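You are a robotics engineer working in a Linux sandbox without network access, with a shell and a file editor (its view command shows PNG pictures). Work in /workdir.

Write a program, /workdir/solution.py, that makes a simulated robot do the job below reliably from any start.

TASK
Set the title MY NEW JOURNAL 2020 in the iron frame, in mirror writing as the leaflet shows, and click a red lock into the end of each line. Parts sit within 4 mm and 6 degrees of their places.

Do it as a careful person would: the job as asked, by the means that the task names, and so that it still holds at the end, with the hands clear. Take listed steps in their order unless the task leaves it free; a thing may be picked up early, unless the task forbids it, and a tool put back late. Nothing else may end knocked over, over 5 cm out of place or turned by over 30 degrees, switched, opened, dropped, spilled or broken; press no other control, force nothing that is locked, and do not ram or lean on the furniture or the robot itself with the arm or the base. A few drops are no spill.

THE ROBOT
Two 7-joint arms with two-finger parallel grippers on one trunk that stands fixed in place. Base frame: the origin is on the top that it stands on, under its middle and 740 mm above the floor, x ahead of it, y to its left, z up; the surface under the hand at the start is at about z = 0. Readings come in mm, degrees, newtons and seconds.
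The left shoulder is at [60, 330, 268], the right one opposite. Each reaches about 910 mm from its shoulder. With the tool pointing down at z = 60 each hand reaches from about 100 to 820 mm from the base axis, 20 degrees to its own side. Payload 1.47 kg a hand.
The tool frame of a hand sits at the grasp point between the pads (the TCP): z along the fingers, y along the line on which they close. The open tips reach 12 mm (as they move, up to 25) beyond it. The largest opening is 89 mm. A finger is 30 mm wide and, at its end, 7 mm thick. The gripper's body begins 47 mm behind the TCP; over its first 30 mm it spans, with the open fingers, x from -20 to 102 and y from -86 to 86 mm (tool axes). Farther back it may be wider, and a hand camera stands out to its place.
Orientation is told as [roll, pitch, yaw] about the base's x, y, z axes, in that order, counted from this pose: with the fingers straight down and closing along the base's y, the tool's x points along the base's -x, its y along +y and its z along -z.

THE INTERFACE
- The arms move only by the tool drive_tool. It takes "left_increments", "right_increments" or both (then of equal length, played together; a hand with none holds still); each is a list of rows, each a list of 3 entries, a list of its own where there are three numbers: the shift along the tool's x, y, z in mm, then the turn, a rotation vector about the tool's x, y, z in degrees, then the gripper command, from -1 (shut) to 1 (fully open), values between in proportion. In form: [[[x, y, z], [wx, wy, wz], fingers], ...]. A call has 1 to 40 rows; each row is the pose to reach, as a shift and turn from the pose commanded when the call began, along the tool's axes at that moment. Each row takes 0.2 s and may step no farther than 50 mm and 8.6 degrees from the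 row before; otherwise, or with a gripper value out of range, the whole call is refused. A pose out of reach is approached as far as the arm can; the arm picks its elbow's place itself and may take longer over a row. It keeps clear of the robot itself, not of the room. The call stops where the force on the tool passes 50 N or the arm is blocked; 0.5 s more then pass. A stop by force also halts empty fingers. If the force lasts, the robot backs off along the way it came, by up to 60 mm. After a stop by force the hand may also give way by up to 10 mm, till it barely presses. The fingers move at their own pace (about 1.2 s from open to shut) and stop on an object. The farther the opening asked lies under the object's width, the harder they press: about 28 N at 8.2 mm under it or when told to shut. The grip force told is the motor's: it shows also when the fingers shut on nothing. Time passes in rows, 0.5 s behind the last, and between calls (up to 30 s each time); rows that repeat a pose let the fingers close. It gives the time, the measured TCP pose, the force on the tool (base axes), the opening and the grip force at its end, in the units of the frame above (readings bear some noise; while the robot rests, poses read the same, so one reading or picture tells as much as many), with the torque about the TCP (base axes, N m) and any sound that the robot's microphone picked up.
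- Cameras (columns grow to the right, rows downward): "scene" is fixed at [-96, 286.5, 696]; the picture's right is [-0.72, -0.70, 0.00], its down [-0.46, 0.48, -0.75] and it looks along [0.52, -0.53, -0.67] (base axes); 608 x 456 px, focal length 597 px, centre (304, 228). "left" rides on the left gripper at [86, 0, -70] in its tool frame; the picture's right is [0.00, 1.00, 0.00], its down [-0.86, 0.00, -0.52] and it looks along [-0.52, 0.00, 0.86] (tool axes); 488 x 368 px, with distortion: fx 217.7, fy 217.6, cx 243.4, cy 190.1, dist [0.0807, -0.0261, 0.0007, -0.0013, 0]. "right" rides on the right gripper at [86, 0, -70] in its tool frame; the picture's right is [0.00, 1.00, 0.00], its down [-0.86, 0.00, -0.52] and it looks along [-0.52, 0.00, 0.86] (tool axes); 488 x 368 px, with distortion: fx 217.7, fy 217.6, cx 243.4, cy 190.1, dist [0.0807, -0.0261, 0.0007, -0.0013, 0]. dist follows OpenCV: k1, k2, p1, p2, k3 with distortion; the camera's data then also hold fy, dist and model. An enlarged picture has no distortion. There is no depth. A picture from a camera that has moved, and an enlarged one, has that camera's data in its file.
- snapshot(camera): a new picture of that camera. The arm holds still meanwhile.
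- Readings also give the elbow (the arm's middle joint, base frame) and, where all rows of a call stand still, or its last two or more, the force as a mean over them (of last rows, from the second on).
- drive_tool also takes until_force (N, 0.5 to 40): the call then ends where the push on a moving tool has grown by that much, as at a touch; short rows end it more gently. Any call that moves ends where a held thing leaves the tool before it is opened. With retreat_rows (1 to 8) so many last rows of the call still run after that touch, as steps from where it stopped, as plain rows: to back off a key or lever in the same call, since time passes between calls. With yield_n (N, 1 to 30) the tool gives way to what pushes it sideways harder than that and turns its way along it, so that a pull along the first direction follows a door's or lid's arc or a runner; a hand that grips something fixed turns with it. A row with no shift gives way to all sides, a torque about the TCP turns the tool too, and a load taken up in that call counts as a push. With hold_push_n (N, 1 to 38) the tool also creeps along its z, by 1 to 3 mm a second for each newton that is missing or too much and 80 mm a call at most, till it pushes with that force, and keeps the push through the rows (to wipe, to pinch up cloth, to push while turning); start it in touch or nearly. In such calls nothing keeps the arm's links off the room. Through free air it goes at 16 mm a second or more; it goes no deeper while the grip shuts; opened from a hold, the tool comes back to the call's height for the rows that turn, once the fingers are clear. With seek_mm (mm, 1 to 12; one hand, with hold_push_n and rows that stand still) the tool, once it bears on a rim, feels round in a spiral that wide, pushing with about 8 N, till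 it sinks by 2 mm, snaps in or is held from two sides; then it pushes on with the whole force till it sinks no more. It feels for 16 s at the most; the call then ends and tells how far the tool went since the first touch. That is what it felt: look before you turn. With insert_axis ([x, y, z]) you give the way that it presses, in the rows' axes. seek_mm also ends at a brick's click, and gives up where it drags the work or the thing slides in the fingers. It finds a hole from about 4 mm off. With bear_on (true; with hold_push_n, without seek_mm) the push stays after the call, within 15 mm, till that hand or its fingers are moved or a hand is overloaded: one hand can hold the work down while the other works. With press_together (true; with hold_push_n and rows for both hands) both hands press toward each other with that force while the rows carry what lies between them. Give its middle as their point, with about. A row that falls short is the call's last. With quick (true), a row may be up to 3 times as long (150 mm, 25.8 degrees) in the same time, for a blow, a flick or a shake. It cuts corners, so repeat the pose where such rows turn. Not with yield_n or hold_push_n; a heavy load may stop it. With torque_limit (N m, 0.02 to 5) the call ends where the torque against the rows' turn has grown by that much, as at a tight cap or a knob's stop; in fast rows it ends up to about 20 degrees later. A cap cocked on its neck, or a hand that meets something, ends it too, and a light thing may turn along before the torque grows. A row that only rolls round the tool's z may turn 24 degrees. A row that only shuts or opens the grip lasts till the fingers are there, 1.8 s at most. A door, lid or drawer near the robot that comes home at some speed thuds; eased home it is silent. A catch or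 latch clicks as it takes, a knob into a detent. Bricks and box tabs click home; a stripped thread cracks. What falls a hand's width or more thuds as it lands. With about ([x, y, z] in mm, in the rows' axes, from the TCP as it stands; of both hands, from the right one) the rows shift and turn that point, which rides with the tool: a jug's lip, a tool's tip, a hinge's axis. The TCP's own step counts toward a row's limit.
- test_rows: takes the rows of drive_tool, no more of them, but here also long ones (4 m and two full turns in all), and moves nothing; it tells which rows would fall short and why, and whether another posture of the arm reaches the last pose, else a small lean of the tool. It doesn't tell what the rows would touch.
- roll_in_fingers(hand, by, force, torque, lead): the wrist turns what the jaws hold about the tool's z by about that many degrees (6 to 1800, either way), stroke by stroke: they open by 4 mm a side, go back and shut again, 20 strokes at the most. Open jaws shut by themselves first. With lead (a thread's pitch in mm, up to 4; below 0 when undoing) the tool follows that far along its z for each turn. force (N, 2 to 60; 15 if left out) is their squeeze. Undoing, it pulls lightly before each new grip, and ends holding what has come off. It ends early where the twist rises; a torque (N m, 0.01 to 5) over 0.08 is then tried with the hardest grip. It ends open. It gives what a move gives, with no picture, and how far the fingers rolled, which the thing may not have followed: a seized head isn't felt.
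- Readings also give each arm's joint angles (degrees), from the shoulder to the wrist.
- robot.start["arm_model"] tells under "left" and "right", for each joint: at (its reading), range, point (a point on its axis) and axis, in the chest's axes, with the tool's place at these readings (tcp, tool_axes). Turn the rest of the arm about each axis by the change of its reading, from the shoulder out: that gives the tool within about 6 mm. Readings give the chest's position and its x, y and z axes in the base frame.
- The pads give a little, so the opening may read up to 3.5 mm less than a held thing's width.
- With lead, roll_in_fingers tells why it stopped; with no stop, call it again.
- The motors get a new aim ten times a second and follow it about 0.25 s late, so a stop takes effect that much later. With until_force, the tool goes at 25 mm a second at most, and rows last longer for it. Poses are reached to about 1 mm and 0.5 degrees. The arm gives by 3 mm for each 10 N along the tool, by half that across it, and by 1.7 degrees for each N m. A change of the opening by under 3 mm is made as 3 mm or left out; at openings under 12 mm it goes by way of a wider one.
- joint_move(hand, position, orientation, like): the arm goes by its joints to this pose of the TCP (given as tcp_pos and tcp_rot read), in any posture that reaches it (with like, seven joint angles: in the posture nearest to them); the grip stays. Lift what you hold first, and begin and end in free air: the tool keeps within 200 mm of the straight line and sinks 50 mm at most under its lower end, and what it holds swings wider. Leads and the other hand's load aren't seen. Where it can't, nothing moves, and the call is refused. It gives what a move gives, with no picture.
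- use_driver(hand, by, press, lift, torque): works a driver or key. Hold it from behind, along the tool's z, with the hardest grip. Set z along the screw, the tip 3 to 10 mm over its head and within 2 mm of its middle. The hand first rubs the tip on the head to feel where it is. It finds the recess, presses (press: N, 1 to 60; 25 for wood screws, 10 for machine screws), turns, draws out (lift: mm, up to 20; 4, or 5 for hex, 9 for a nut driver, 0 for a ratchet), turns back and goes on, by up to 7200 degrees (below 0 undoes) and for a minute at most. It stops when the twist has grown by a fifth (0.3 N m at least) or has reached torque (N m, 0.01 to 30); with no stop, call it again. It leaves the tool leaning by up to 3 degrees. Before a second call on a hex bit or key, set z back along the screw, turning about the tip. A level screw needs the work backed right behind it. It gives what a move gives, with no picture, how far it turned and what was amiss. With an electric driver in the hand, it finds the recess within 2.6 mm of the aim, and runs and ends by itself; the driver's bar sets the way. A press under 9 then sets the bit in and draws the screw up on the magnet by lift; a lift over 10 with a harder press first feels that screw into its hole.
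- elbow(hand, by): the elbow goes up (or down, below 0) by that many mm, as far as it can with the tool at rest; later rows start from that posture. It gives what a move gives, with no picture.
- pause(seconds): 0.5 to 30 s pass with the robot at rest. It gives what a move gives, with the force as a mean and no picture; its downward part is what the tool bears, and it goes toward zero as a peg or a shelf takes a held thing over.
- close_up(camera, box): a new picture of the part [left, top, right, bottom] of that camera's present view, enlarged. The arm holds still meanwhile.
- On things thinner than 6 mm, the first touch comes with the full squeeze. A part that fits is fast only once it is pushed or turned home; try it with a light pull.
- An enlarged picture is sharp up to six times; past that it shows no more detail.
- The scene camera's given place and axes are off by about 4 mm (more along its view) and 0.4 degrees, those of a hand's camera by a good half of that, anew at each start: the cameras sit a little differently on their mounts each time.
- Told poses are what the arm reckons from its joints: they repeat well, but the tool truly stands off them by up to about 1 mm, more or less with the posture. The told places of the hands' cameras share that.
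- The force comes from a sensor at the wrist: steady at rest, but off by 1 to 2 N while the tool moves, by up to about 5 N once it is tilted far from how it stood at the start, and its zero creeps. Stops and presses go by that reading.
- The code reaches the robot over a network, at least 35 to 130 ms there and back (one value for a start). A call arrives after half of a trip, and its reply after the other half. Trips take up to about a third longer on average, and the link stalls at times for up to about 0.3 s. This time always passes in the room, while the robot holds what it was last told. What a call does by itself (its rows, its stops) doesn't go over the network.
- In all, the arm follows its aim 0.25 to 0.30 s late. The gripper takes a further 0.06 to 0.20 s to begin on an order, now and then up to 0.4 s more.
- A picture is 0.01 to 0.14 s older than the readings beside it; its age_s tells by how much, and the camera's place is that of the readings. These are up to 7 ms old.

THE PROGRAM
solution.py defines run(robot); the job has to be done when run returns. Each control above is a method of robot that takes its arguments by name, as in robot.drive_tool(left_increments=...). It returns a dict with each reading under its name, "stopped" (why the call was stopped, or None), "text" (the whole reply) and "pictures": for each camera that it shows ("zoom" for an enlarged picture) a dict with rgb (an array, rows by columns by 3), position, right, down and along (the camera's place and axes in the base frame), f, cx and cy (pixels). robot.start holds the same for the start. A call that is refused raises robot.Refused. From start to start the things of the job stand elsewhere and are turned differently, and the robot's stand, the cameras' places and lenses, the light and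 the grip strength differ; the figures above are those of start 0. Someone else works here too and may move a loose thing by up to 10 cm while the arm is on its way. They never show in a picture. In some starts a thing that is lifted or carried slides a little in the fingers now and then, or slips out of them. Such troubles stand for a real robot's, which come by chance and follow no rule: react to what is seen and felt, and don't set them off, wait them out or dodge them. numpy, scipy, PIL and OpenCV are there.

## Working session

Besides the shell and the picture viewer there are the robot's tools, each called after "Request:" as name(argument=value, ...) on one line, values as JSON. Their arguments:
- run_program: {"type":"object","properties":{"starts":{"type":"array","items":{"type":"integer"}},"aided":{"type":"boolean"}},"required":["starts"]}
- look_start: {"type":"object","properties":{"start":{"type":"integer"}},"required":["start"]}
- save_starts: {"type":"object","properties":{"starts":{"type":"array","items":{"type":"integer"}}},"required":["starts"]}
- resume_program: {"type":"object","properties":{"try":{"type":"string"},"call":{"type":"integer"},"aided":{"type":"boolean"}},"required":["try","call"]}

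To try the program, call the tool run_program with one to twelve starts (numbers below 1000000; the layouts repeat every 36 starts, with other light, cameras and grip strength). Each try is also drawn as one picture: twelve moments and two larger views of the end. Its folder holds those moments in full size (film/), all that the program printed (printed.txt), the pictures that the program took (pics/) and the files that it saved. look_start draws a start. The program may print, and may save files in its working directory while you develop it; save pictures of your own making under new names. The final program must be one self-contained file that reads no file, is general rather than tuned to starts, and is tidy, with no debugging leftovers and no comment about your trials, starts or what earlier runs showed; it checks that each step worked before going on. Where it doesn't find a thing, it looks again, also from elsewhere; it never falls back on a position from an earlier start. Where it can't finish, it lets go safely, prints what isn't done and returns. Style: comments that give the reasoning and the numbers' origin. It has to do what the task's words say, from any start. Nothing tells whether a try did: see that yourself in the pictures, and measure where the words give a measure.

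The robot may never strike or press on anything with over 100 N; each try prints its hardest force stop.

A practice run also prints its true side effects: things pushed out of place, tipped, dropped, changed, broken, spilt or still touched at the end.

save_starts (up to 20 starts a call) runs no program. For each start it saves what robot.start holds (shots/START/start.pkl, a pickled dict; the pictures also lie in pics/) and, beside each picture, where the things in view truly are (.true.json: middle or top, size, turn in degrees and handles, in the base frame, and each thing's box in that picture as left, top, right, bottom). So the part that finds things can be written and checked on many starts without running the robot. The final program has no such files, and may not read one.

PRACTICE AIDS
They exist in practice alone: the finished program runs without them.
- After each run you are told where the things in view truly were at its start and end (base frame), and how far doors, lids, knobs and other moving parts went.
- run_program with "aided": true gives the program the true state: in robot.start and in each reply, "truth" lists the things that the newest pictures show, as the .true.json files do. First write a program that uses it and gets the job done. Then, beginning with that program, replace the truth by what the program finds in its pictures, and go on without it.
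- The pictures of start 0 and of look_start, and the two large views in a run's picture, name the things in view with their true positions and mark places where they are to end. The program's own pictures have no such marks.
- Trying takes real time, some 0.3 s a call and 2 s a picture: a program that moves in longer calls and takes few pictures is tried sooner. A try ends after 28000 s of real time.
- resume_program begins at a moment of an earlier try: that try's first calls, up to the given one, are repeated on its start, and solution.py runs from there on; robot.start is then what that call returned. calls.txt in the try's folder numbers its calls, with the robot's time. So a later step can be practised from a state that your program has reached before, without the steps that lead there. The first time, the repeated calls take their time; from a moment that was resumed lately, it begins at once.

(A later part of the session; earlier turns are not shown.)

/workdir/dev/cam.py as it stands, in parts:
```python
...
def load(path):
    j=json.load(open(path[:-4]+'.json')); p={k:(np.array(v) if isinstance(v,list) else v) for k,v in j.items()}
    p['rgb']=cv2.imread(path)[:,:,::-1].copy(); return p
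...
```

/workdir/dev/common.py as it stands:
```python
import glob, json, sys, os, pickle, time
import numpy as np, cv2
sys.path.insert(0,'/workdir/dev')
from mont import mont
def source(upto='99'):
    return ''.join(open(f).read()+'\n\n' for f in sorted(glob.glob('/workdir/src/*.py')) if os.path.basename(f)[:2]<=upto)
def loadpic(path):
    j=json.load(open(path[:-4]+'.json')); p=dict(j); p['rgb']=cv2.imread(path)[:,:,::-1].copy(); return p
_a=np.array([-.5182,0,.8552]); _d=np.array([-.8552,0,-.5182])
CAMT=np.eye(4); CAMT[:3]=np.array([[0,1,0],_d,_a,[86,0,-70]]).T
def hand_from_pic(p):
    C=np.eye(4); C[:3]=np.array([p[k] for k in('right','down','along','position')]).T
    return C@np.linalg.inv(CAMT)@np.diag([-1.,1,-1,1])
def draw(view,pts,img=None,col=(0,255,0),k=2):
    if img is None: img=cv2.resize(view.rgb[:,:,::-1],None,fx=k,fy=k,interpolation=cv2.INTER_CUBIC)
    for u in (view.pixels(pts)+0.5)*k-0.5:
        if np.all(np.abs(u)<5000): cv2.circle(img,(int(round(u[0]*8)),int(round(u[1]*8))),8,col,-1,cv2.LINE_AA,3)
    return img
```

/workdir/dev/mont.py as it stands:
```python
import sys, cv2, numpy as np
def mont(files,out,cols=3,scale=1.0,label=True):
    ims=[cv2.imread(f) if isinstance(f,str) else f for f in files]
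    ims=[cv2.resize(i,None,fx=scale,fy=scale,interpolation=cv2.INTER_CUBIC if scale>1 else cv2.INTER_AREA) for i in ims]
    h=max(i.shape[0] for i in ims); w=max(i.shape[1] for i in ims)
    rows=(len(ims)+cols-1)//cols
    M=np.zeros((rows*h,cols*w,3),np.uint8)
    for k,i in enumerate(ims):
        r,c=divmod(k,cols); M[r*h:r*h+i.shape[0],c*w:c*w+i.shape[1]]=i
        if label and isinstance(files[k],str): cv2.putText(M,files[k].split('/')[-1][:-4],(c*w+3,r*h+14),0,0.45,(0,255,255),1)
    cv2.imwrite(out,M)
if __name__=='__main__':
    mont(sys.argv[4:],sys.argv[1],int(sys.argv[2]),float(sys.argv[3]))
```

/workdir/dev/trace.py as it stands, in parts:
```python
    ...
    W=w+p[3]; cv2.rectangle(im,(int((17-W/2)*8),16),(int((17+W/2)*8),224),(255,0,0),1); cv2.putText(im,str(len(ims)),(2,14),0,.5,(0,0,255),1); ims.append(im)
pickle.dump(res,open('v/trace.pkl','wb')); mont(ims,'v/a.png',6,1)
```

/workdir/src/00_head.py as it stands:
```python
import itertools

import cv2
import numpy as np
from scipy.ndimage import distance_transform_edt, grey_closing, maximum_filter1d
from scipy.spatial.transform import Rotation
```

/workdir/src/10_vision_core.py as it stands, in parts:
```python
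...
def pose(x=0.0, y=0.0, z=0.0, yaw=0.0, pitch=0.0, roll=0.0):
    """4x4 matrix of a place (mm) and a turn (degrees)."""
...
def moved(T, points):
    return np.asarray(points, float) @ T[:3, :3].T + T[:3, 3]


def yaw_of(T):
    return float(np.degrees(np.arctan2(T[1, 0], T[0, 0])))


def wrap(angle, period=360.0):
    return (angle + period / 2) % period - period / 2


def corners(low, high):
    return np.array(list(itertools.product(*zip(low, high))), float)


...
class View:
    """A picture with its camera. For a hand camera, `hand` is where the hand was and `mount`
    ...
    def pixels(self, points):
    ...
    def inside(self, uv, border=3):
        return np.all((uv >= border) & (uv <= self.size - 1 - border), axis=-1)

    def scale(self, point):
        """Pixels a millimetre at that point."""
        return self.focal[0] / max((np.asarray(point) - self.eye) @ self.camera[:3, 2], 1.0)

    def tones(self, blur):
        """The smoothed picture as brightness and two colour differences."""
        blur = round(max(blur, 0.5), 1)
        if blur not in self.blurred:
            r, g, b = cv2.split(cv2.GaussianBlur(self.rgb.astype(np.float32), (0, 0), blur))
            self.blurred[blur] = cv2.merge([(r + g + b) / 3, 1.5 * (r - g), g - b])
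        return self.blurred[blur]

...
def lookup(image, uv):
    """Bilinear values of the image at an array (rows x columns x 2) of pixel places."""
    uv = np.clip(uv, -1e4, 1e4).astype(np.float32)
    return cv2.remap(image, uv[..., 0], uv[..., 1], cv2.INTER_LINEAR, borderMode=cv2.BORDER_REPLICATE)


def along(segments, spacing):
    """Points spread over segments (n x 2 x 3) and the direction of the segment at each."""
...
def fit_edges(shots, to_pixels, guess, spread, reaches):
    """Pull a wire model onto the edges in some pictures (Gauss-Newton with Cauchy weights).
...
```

View /workdir/v/a.png

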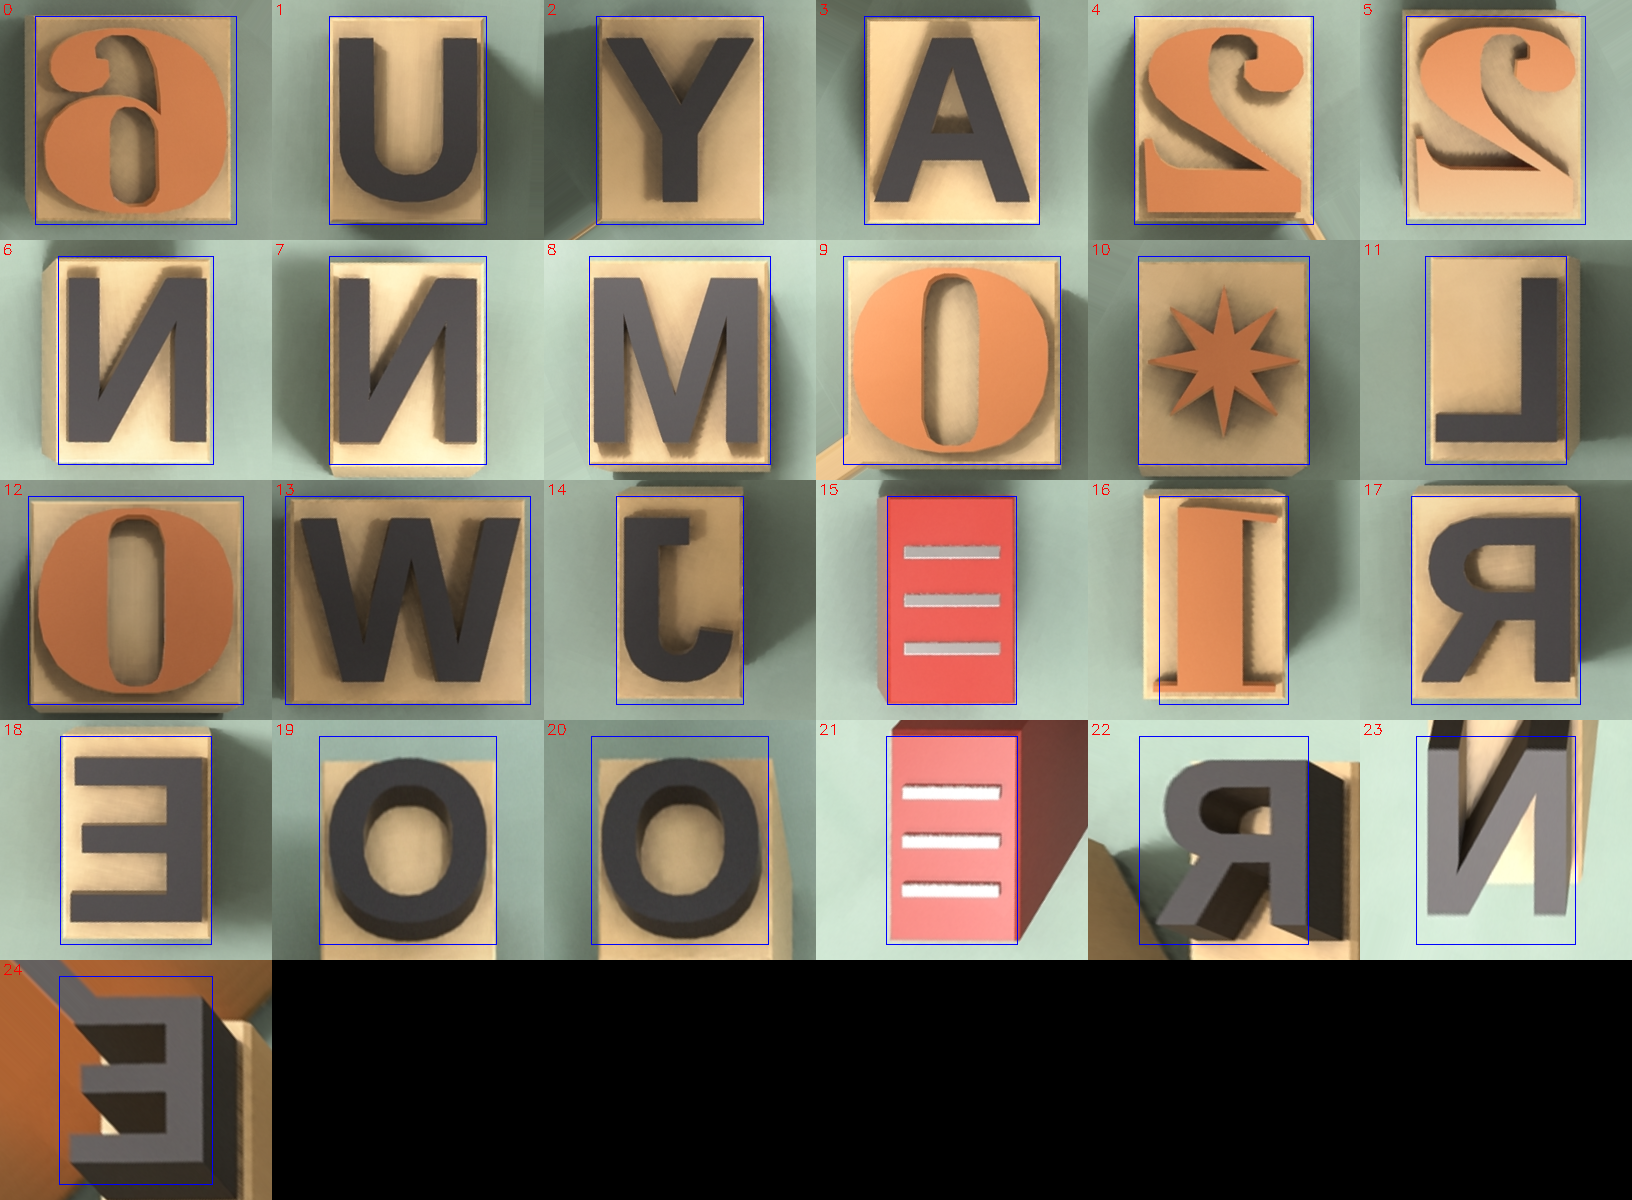

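```bash
cd /workdir; cat > dev/poly.py <<'EOF'
import sys; sys.path.insert(0,'/workdir/dev')
from common import *
import textwrap
src={'M':8,'Y':2,'N':7,'E':18,'W':13,'J':14,'O':19,'U':1,'R':17,'A':3,'L':11,'2':4,'0':12,'1':16,'9':0}
out={};ims=[]
for n,k in src.items():
    im=np.load('v/g_%02d.npy'%k).astype(np.float32); b,g,r=cv2.split(cv2.GaussianBlur(im,(0,0),.8))
    if n.isdigit():
        f=(r-g)/(r+g+1); m=f>0.175 if n!='1' else f>0.16
    else:
        f=(r-b)/(r+b+1); m=(f<0.06)&(g<100)&(g<r*1.06+2)
    m=m.astype(np.uint8); m[:14]=0; m[-14:]=0
    if n=='O':
        yy,xx=np.mgrid[:240,:272]; X=(xx-135.5)/8;Y=(yy-119.5)/8
        m=((np.abs(X/9.9)**2.25+np.abs(Y/10.3)**2.25<1)&(np.abs(X/5.6)**2.3+np.abs(Y/6.9)**2.3>1)).astype(np.uint8)
    m=cv2.morphologyEx(m,cv2.MORPH_OPEN,np.ones((2,2),np.uint8)) if n.isdigit() else cv2.morphologyEx(m,cv2.MORPH_OPEN,np.ones((3,3),np.uint8))
    if n=='9': m=m[::-1,::-1].copy(); im=im[::-1,::-1].copy()
    big=cv2.resize(m*255,None,fx=4,fy=4,interpolation=cv2.INTER_LINEAR); big=(cv2.GaussianBlur(big,(0,0),2)>127).astype(np.uint8)
    cs,h=cv2.findContours(big,cv2.RETR_CCOMP,cv2.CHAIN_APPROX_NONE)
    o=int(np.argmax([cv2.contourArea(c) for c in cs])); cs=[cs[o]]+[c for c,hh in zip(cs,h[0]) if hh[3]==o and cv2.contourArea(c)>3000]
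    P=[(cv2.approxPolyDP(c,32*.3,True)[:,0]+.5)/32*[1,-1]+[-17,15] for c in cs]
    allp=(cs[0][:,0]+.5)/32*[1,-1]+[-17,15]; mid=(allp.max(0)+allp.min(0))/2; size=allp.max(0)-allp.min(0)
    vis=cv2.resize(im.astype(np.uint8),None,fx=1.5,fy=1.5)
    for p in P: cv2.polylines(vis,[(((p-[-17,15])*[1,-1])*12).astype(np.int32)],True,(255,0,0),1,cv2.LINE_AA)
    ims.append(vis); out[n]=[np.round((p-mid)*10).astype(int) for p in P]; print(n,mid.round(2),size.round(2),[len(p) for p in P])
mont(ims,'v/a.png',5,1); pickle.dump(out,open('v/poly.pkl','wb'))
for n,P in out.items(): print(n,' / '.join(' '.join('%d,%d'%tuple(q) for q in p) for p in P))
EOF
python3 dev/poly.py
```

```text
M [-0.25 -4.  ] [ 9.72 12.22] [17]
Y [0. 0.] [17.22 19.97] [10]
N [ 0.   -0.06] [16.72 19.84] [10]
E [0.06 0.  ] [15.84 19.97] [16]
W [0.25 0.  ] [26.47 19.72] [15]
J [-0.31  0.06] [12.84 19.84] [18]
O [0. 0.] [19.72 20.47] [21, 16]
U [0. 0.] [16.72 19.72] [18]
R [0.19 0.  ] [17.84 19.97] [16, 9]
A [0.06 0.06] [18.59 19.84] [8, 5]
L [0.12 0.  ] [14.72 19.97] [7]
2 [ 0.06 -0.19] [19.84 23.09] [39]
0 [ 0.   -0.25] [24.47 23.22] [18, 13]
1 [-0.88  0.  ] [15.47 23.22] [14]
9 [-0.06  0.19] [22.84 23.09] [37, 10]
M 48,61 30,60 28,55 16,58 23,54 14,49 15,43 -3,-4 -18,37 -33,40 -40,36 -43,45 -49,43 -17,-60 12,-59 45,45 42,55
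Y -85,99 -21,-13 -19,-98 18,-99 19,-18 86,98 48,97 4,20 -2,17 -48,97
N -82,99 -84,-97 -36,-98 48,47 49,-97 80,-99 82,97 36,98 -50,-49 -51,96
E -74,100 -72,71 36,70 40,67 39,17 -64,15 -64,-12 39,-15 41,-63 37,-70 25,-71 -74,-70 -79,-73 -79,-98 77,-99 79,98
W -132,98 -80,-99 -36,-98 1,51 13,18 38,-97 85,-97 132,99 97,99 60,-55 22,97 -19,99 -57,-58 -63,-50 -94,97
J -62,99 -63,-47 -55,-72 -40,-89 -20,-98 30,-95 55,-75 63,-60 64,-46 31,-42 23,-61 7,-72 -16,-67 -27,-47 -27,65 -24,70 10,72 12,97
O -35,99 -66,82 -82,64 -92,44 -99,17 -99,-17 -92,-44 -77,-71 -45,-95 -18,-102 18,-102 39,-97 66,-82 82,-64 92,-44 99,-17 99,17 92,44 77,71 45,95 18,102 / -12,69 12,69 34,59 45,47 55,20 56,-10 51,-34 36,-58 12,-69 -12,-69 -34,-59 -45,-47 -55,-20 -56,10 -51,34 -36,58
U -82,99 -82,-35 -77,-55 -67,-72 -49,-87 -17,-99 28,-97 59,-84 75,-65 84,-39 84,97 46,97 45,-40 27,-66 -7,-73 -32,-60 -45,-37 -46,98
R -57,91 -78,69 -83,37 -73,7 -54,-10 -43,-14 -40,-19 -89,-99 -50,-100 -5,-28 9,-22 47,-24 51,-98 86,-99 89,98 -32,100 / -41,54 -30,65 -15,71 46,71 50,68 48,10 -15,7 -30,12 -43,32
A -24,98 -93,-99 -58,-99 -36,-48 36,-48 58,-99 92,-99 21,99 / 1,67 27,-17 -26,-20 -28,-13 -5,62
L 72,99 34,98 33,-68 25,-71 -70,-70 -73,-99 72,-98
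2 -72,99 -87,85 -94,62 -94,49 -84,28 -52,0 41,-58 5,-62 -59,-61 -75,-52 -90,-25 -96,-23 -99,-52 -94,-114 94,-114 95,-74 31,-27 -1,5 -15,28 -20,55 -20,77 -12,94 3,106 25,106 36,101 42,90 41,81 28,72 27,51 38,40 49,36 77,36 91,45 99,58 98,79 90,91 64,108 25,115 -36,113
0 -59,106 -97,77 -114,45 -121,14 -122,-19 -117,-44 -100,-78 -74,-100 -24,-116 27,-116 75,-100 101,-78 121,-32 122,22 110,65 79,97 42,112 -28,115 / -8,101 10,101 25,94 38,65 34,-82 28,-97 9,-106 -12,-105 -24,-97 -31,-82 -35,-55 -34,77 -25,95
1 -47,114 -47,-88 -53,-101 -76,-104 -77,-114 72,-116 75,-107 68,-101 36,-99 35,89 37,96 74,95 77,103 -11,116
9 -86,92 -109,55 -114,3 -102,-51 -78,-84 -50,-103 0,-115 64,-110 100,-90 108,-71 102,-50 87,-37 58,-35 43,-41 33,-53 33,-72 48,-80 48,-95 32,-106 5,-105 -15,-86 -22,-67 -26,-37 -24,-16 -11,-24 15,-30 54,-30 86,-19 103,-4 113,14 114,47 110,67 96,88 67,107 32,115 -32,115 -57,109 / 3,105 25,98 32,80 31,1 23,-12 12,-16 -15,-7 -25,15 -25,84 -16,97
```

View /workdir/v/a.png

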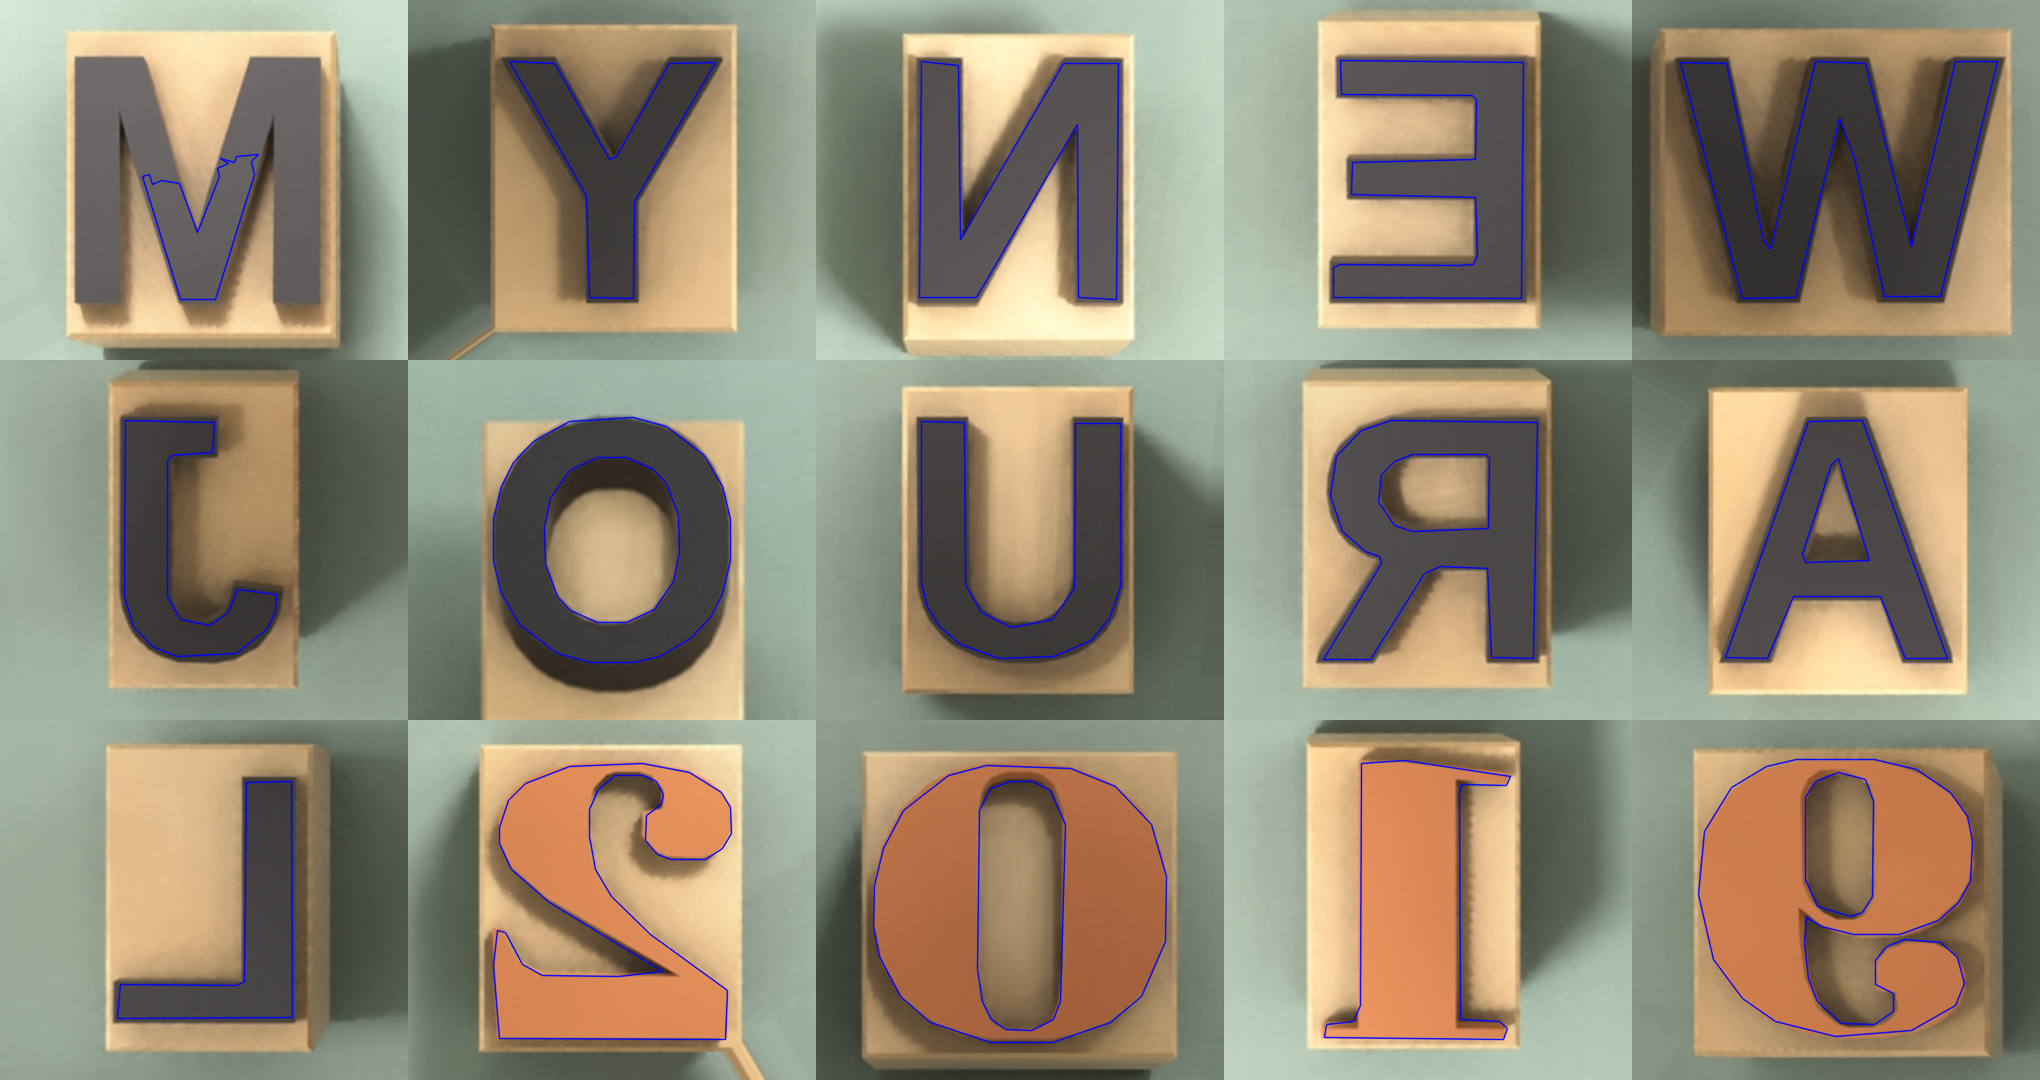

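```bash
cd /workdir; cat > src/20_parts.py <<'EOF'
# ---------------------------------------------------------------- the parts

# Width of each block (mm) and the outline of its raised face as seen from above, that is in
# mirror writing, in tenths of a mm about the block's middle; "/" begins another loop. Measured
# in enlarged pictures. "#" is the red lock with its three ribs; 1 and 9 are spare type.
FACES = {
    "M": (22.6, "-102,102 -45,102 0,-43 45,102 102,102 102,-102 64,-102 64,57 15,-102 -15,-102 "
                "-64,57 -64,-102 -102,-102"),
    "Y": (20.8, "-92,102 -47,102 0,17 47,102 92,102 21,-18 21,-102 -21,-102 -21,-18"),
    "*": (21.2, "0,95 15,36 67,67 36,15 95,0 36,-15 67,-67 15,-36 0,-95 -15,-36 -67,-67 -36,-15 "
                "-95,0 -36,15 -67,67 -15,36"),
    "N": (19.6, "-86,102 -47,102 -47,-44 35,102 86,102 86,-102 47,-102 47,44 -35,-102 -86,-102"),
    "E": (18.8, "-76,102 82,102 82,-102 -82,-102 -82,-68 39,-68 39,-18 -67,-18 -67,18 39,18 39,68 "
                "-76,68"),
    "W": (29.7, "-137,102 -93,102 -59,-50 -22,102 22,102 59,-50 93,102 137,102 86,-102 35,-102 0,45 "
                "-35,-102 -86,-102"),
    "J": (15.8, "-67,102 15,102 15,68 -24,68 -24,-42 -16,-63 2,-69 19,-61 26,-38 67,-44 57,-76 "
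                "35,-96 0,-102 -36,-95 -59,-74 -67,-40"),
    "O": (22.0, "0,103 45,95 77,71 95,35 99,0 95,-35 77,-71 45,-95 0,-103 -45,-95 -77,-71 -95,-35 "
                "-99,0 -95,35 -77,71 -45,95 / 0,70 34,59 52,32 56,0 52,-32 34,-59 0,-70 -34,-59 "
                "-52,-32 -56,0 -52,32 -34,59"),
    "U": (19.6, "-87,102 -44,102 -44,-28 -32,-59 0,-68 32,-59 44,-28 44,102 87,102 87,-28 75,-69 "
                "46,-94 0,-102 -46,-94 -75,-69 -87,-28"),
    "R": (20.9, "93,102 -15,102 -57,94 -80,71 -86,40 -74,6 -43,-17 -93,-102 -45,-102 -3,-25 50,-25 "
                "50,-102 93,-102 / 50,68 -14,68 -35,60 -42,40 -35,18 -14,9 50,9"),
    "A": (21.8, "-25,102 25,102 97,-102 54,-102 36,-50 -36,-50 -54,-102 -97,-102 / 0,66 26,-17 -26,-17"),
    "L": (17.5, "76,102 33,102 33,-68 -76,-68 -76,-102 76,-102"),
    "2": (22.1, "-72,99 -94,62 -86,30 -52,0 50,-61 -59,-61 -77,-51 -90,-23 -99,-23 -94,-115 95,-115 "
                "95,-74 31,-27 -1,5 -17,35 -20,77 -10,97 5,107 32,104 42,86 27,76 28,50 49,36 77,36 "
                "98,55 97,82 64,108 25,116 -36,113"),
    "0": (26.6, "0,116 45,112 85,92 113,54 122,0 113,-54 85,-92 45,-112 0,-116 -45,-112 -85,-92 "
                "-113,-54 -122,0 -113,54 -85,92 -45,112 / 0,108 26,98 35,70 35,-70 26,-98 0,-108 "
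                "-26,-98 -35,-70 -35,70 -26,98"),
    "1": (17.8, "-47,116 -11,116 77,104 77,96 35,96 35,-101 77,-105 77,-116 -77,-116 -77,-105 -47,-101"),
    "9": (25.0, "-86,92 -109,55 -114,3 -102,-51 -78,-84 -50,-103 0,-116 64,-110 100,-90 108,-65 "
                "87,-37 52,-36 33,-53 33,-72 48,-85 32,-106 5,-105 -15,-86 -26,-37 -24,-16 15,-30 "
                "54,-30 90,-17 113,14 112,60 96,88 67,107 32,116 -32,116 -57,109 / 3,105 25,98 32,80 "
                "31,1 12,-16 -15,-7 -25,15 -25,84 -16,97"),
    "#": (16.0, "-60,68 60,68 60,52 -60,52 / -60,8 60,8 60,-8 -60,-8 / -60,-52 60,-52 60,-68 -60,-68"),
}
LOCK = "#"
DEPTH = 26.0            # of every part, across the line


class Kind:
    """One sort of part. Its axes: x along the line, y to the letter's head, z up from its foot."""

    def __init__(self, name):
        self.name = name
        self.width, outline = FACES[name]
        self.body, self.height = (18.2, 19.0) if name == LOCK else (20.0, 23.2)
        self.period = 180 if name in "*NO0#" else 360      # these look the same upside down
        self.loops = [np.array([p.split(",") for p in loop.split()], float) / 10
                      for loop in outline.split("/")]
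        half = np.array([self.width, DEPTH]) / 2
        self.rim = half * [[-1, -1], [1, -1], [1, 1], [-1, 1]]
        self.corners = corners([*-half, 0], [*half, self.height])
        self.raster = self.drawn(self.loops, 0, 4)

    @staticmethod
    def drawn(loops, yaw, per_mm):
        """The loops, turned and filled, on a square 42 mm wide (rows along y)."""
        turn, n = pose(yaw=yaw)[:2, :2], 42 * per_mm
        image = np.zeros((n, n), np.uint8)
        cv2.fillPoly(image, [np.int32((loop @ turn.T * per_mm + n / 2 - 0.5) * 16) for loop in loops],
                     1, shift=4)
        return image

    def raised(self, points):
        """Whether the face stands up at these places."""
        cell = np.clip(points[..., :2] * 4 + 84, 0, 167).astype(int)
        return self.raster[cell[..., 1], cell[..., 0]] > 0

    def shaded(self, points, eye):
        """Whether the raised face hides these points of the body's top from the eye."""
        ray = (eye - points) / max(eye[2] - self.body, 1.0) * (self.height - self.body)
        return np.any([self.raised(points + k * ray) for k in (0.25, 0.5, 0.75, 1.0)], axis=0)

    def edges(self, eye):
        """Points and tangents of the edges that show from the eye (given in the part's axes)."""
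        ends = np.roll(self.rim, -1, axis=0)
        outward = [(0, -1), (1, 0), (0, 1), (-1, 0)]
        shown = [np.dot(n, eye[:2] - a) > 0.06 * eye[2] for n, a in zip(outward, self.rim)]
        box = [[(*a, z), (*b, z)] for a, b, side in zip(self.rim, ends, shown)
               for z in ((0, self.body) if side else (self.body,))]
        box += [[(*a, 0), (*a, self.body)] for k, a in enumerate(self.rim) if shown[k] or shown[k - 1]]
        face = [[(*a, self.height), (*b, self.height)]
                for loop in self.loops for a, b in zip(loop, np.roll(loop, -1, axis=0))]
        (p_box, t_box), (p_face, t_face) = along(box, 1.0), along(face, 1.3)
        seen = (p_box[:, 2] < self.body) | ~self.shaded(p_box, eye)
        # The foot of the relief is an edge of its own where its wall shows 0.7 mm wide or more.
        foot = p_face - [0, 0, self.height - self.body]
        ray = (eye - foot) / max(eye[2] - self.body, 1.0) * (self.height - self.body)
        wall = (np.abs(np.cross(ray, t_face)[:, 2]) > 0.7) & ~self.shaded(foot, eye)
        return (np.concatenate([p_box[seen], p_face, foot[wall]]),
                np.concatenate([t_box[seen], t_face, t_face[wall]]))

    def likeness(self, view, T):
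        """How well the face's shape parts the colours on top into two (0 to 1). It holds for
        black, orange or glaring faces alike."""
        x, y = np.meshgrid(np.arange(0.7 - self.width / 2, self.width / 2 - 0.6, 0.5),
                           np.arange(0.7 - DEPTH / 2, DEPTH / 2 - 0.6, 0.5))
        points = np.dstack([x, y, np.full_like(x, self.body)])
        face = self.raised(points)
        bare = ~face & ~self.shaded(points, moved(np.linalg.inv(T), view.eye))
        points[face, 2] = self.height
        uv = view.pixels(moved(T, points))
        if view.inside(uv).mean() < 0.9 or bare.sum() < 30:
            return 0.0
        colours = lookup(view.tones(0.3 * view.scale(T[:3, 3])), uv) * TONE_WEIGHTS
        a, b = colours[face], colours[bare]
        between = np.sum((a.mean(axis=0) - b.mean(axis=0)) ** 2) / 4
        return float(between / (between + (a.var(axis=0).sum() + b.var(axis=0).sum()) / 2 + 4))


KINDS = {name: Kind(name) for name in FACES}
TONE_WEIGHTS = np.float32([0.6, 1, 1])     # shadows change the brightness more than the hue


@functools.cache
def templates():
    """Every kind at every 6 degrees on a 1 mm grid: its top as a window, its face within that."""
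    keys = [(kind, yaw) for kind in KINDS.values() for yaw in range(0, kind.period, 6)]

    def coarse(loops, yaw):
        return Kind.drawn(loops, yaw, 4).reshape(42, 4, 42, 4).mean(axis=(1, 3), dtype=np.float32).ravel()

    windows = np.array([coarse([kind.rim * 0.95], yaw) for kind, yaw in keys])
    faces = np.array([coarse(kind.loops, yaw) for kind, yaw in keys])
    area = windows.sum(axis=1, keepdims=True)
    faces -= (faces * windows).sum(axis=1, keepdims=True) / area
    faces *= windows / np.sqrt((faces ** 2 * windows).sum(axis=1, keepdims=True))
    return keys, (windows / np.sqrt(area)).T.copy(), faces.T.copy(), area.ravel()


def fit_part(view, kind, T, spread, reaches=(1.6, 1.1, 0.7, 0.5), hidden=None):
    """Refine a part's pose on its edges; spread says how free x, y, z, yaw, pitch and roll are."""
    points, tangents = kind.edges(moved(np.linalg.inv(T), view.eye))
    if hidden is not None:
        keep = lookup(hidden, view.pixels(moved(T, points))[None])[0] == 0
        points, tangents = points[keep], tangents[keep]
    params, support = fit_edges([(view, points, tangents, view.scale(T[:3, 3]))],
                                lambda p, v, q: v.pixels(moved(T @ pose(*p), q)),
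                                np.zeros(6), np.maximum(spread, 1e-3), reaches)
    return T @ pose(*params), support


def read_face(view, plane, search=8):
    """Rank the kinds that may stand near the origin of `plane` (a pose, z up from the part's foot)
    by how much of the colour spread on their top their face explains: (score, kind, pose)."""
    keys, windows, faces, area = templates()
    top = KINDS["M"].height
    grid = np.arange(-21 - search, 21 + search) + 0.5
    points = np.dstack([*np.meshgrid(grid, grid), np.full((len(grid),) * 2, top)])
    image = lookup(view.tones(0.45 * view.scale(plane[:3, 3])), view.pixels(moved(plane, points)))
    image = (image - image.mean(axis=(0, 1))) * TONE_WEIGHTS
    image = np.dstack([image, (image ** 2).sum(axis=2)])
    patches = np.lib.stride_tricks.sliding_window_view(image, (42, 42), axis=(0, 1))
    patches = patches.transpose(2, 0, 1, 3, 4).reshape(4, -1, 42 * 42)
    sums = patches @ windows
    spread = sums[3] * np.sqrt(area) - (sums[:3] ** 2).sum(axis=0)
    score = ((patches[:3] @ faces) ** 2).sum(axis=0) / (spread + 10 * area)
    eye, best = moved(np.linalg.inv(plane), view.eye), {}
    for k in np.argsort(-score.max(axis=0)):
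        kind, yaw = keys[k]
        if kind not in best:
            row, column = divmod(score[:, k].argmax(), 2 * search + 1)
            seen = np.array([column - search, row - search, top])
            x, y, _ = eye + (seen - eye) * (eye[2] - kind.height) / (eye[2] - top)
            best[kind] = (score[:, k].max(), kind, plane @ pose(x, y, 0, yaw))
    return list(best.values())


def recognise(view, plane, search=8):
    """The part that stands near the origin of `plane`: (certainty from 0 to 1, kind, pose)."""
    results = []
    for _, kind, T in read_face(view, plane, search)[:4]:
        T, support = fit_part(view, kind, T, (2, 2, 0, 4, 0, 0))
        results.append((kind.likeness(view, T) * support, kind, T))
    return max(results, key=lambda result: result[0])
EOF
sed -i 's/^import itertools/import functools\nimport itertools/' src/00_head.py
cat > dev/t_recog.py <<'EOF'
import sys; sys.path.insert(0,'/workdir/dev')
from common import *
exec(source('20'))
np.set_printoptions(suppress=True,precision=2,linewidth=170)
MOUNT=[-0.09,0.31,-0.5,0.51,-0.18,0.28]
res=pickle.load(open('v/trace.pkl','rb')); t=time.time(); templates(); print('templ',time.time()-t)
res+=[('M','runs/011_start4/pics/007_zoom.png',[249.5,-289.4,2],0,0),('M','runs/011_start4/pics/011_zoom.png',[249.5,-289.4,2],0,0),('M','runs/011_start4/pics/014_zoom.png',[249.5,-289.4,2],0,0),('#','runs/012_start4/pics/052_zoom.png',[391.5,-216,-138],0,0)]
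ims=[]
for name,f,p,w,h in res:
    v=View(loadpic(f),MOUNT); t=time.time(); pl=pose(p[0]+3,p[1]-4,0)
    r=read_face(v,pl); out=[]
    for s,k,T in r[:4]:
        T,sup=fit_part(v,k,T,(2,2,0,4,0,0)); out.append('%s %.2f/%.2f/%.2f'%(k.name,s,k.likeness(v,T),sup))
    t=time.time()-t; c,k,T=recognise(v,pl)
    print(name,k.name,'%.2f'%c,T[:2,3]-p[:2],round(wrap(yaw_of(T)-p[2],k.period),1),' | '.join(out),'%.2fs'%t)
    ims.append(draw(v,moved(T,k.edges(moved(np.linalg.inv(T),v.eye))[0]),k=1))
mont(ims[-12:],'v/a.png',4,1)
EOF
python3 dev/t_recog.py
```

```text
templ 0.26856088638305664
9 9 0.66 [0.02 0.01] -179.9 9 0.78/0.72/0.92 | 0 0.54/0.52/0.61 | 1 0.52/0.46/0.31 | L 0.41/0.51/0.16 0.12s
U U 0.71 [ 0.   -0.04] -0.0 U 0.78/0.77/0.92 | L 0.44/0.42/0.17 | J 0.39/0.46/0.62 | 1 0.34/0.36/0.33 0.12s
Y Y 0.78 [ 0.01 -0.  ] 0.0 Y 0.70/0.80/0.98 | L 0.45/0.00/0.20 | A 0.38/0.35/0.51 | U 0.37/0.44/0.19 0.11s
A A 0.83 [-0.01 -0.02] -0.0 A 0.82/0.83/1.00 | Y 0.37/0.38/0.56 | E 0.32/0.23/0.25 | L 0.31/0.31/0.25 0.09s
2 2 0.62 [-0.01 -0.02] -0.0 2 0.70/0.67/0.92 | L 0.42/0.00/0.16 | N 0.39/0.38/0.20 | A 0.37/0.37/0.19 0.11s
2 2 0.35 [0.01 0.03] 0.1 2 0.47/0.43/0.80 | L 0.39/0.46/0.21 | N 0.35/0.30/0.24 | 1 0.32/0.25/0.27 0.09s
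N N 0.73 [-0.16 -0.08] -0.0 N 0.83/0.83/0.88 | R 0.29/0.31/0.47 | Y 0.28/0.35/0.16 | 1 0.25/0.20/0.36 0.10s
N N 0.66 [0.02 0.01] -0.0 N 0.72/0.67/0.99 | M 0.36/0.33/0.35 | L 0.30/0.33/0.09 | Y 0.29/0.36/0.26 0.09s
M M 0.68 [-0.57 -0.03] -0.1 M 0.67/0.71/0.96 | N 0.31/0.35/0.34 | L 0.26/0.22/0.21 | 1 0.25/0.21/0.30 0.09s
0 0 0.60 [-0.15  0.22] -0.0 0 0.79/0.77/0.78 | 1 0.52/0.50/0.48 | 9 0.51/0.45/0.52 | L 0.42/0.49/0.24 0.08s
* * 0.62 [-0.07 -0.05] -0.1 * 0.59/0.66/0.94 | L 0.38/0.48/0.19 | J 0.25/0.24/0.12 | R 0.24/0.23/0.18 0.09s
L L 0.84 [-0.    0.01] 0.1 L 0.85/0.90/0.93 | J 0.32/0.39/0.22 | 1 0.31/0.27/0.22 | * 0.28/0.35/0.26 0.10s
0 0 0.67 [ 0.02 -0.01] -0.0 0 0.79/0.76/0.89 | 1 0.55/0.52/0.31 | 9 0.46/0.41/0.44 | U 0.42/0.39/0.18 0.09s
W W 0.67 [-0.17  0.35] 0.1 W 0.70/0.71/0.94 | L 0.51/0.51/0.33 | M 0.46/0.45/0.43 | N 0.41/0.33/0.43 0.10s
J J 0.66 [0.03 0.28] 0.2 J 0.76/0.81/0.81 | L 0.39/0.36/0.13 | U 0.37/0.33/0.29 | 1 0.37/0.31/0.24 0.11s
# # 0.84 [-0.04  0.02] 0.0 # 0.53/0.84/0.99 | L 0.42/0.44/0.24 | J 0.32/0.25/0.17 | W 0.29/0.24/0.09 0.10s
1 1 0.64 [0.22 1.1 ] -0.0 1 0.71/0.72/0.89 | L 0.38/0.46/0.24 | * 0.35/0.37/0.08 | J 0.29/0.23/0.19 0.08s
R R 0.78 [0.   0.02] -0.0 R 0.78/0.82/0.96 | U 0.39/0.35/0.48 | N 0.30/0.29/0.33 | L 0.29/0.31/0.24 0.10s
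E E 0.79 [0.01 0.01] -0.0 E 0.81/0.82/0.96 | L 0.41/0.49/0.79 | J 0.30/0.30/0.63 | R 0.21/0.18/0.44 0.09s
O O 0.78 [-0.23  2.81] -0.6 O 0.56/0.86/0.92 | U 0.33/0.31/0.44 | J 0.33/0.38/0.38 | L 0.32/0.19/0.27 0.10s
O O 0.75 [-0.76  1.65] -0.6 O 0.56/0.87/0.86 | U 0.39/0.51/0.31 | J 0.31/0.53/0.17 | L 0.30/0.21/0.15 0.11s
# # 0.72 [ 0.09 -1.32] -0.2 # 0.50/0.86/0.84 | L 0.42/0.60/0.12 | 1 0.28/0.04/0.28 | J 0.27/0.19/0.13 0.08s
R R 0.18 [-0.69 -6.52] -0.2 L 0.42/0.59/0.21 | N 0.32/0.54/0.27 | R 0.30/0.60/0.31 | J 0.30/0.63/0.13 0.11s
N N 0.20 [ 2.75 -5.28] -1.6 N 0.47/0.45/0.44 | L 0.37/0.38/0.09 | 1 0.30/0.13/0.25 | Y 0.30/0.30/0.21 0.10s
E E 0.25 [-0.24 -8.51] -0.3 L 0.43/0.58/0.18 | Y 0.30/0.19/0.17 | J 0.29/0.05/0.22 | E 0.28/0.81/0.30 0.09s
M N 0.23 [-0.99 -0.24] 0.4 L 0.47/0.66/0.16 | M 0.40/0.55/0.41 | N 0.34/0.38/0.60 | J 0.26/0.15/0.22 0.08s
M L 0.18 [ 7.69 -6.17] 0.6 L 0.50/0.77/0.24 | J 0.36/0.66/0.20 | M 0.27/0.39/0.43 | 1 0.24/0.54/0.17 0.09s
M L 0.20 [ 9.5  -3.32] 16.6 L 0.49/0.75/0.26 | J 0.32/0.58/0.26 | 1 0.22/0.02/0.41 | N 0.19/0.36/0.24 0.09s
# # 0.53 [-0.42 -0.42] -0.2 # 0.49/0.84/0.64 | L 0.45/0.40/0.25 | 1 0.24/0.58/0.26 | J 0.20/0.49/0.16 0.08s
```

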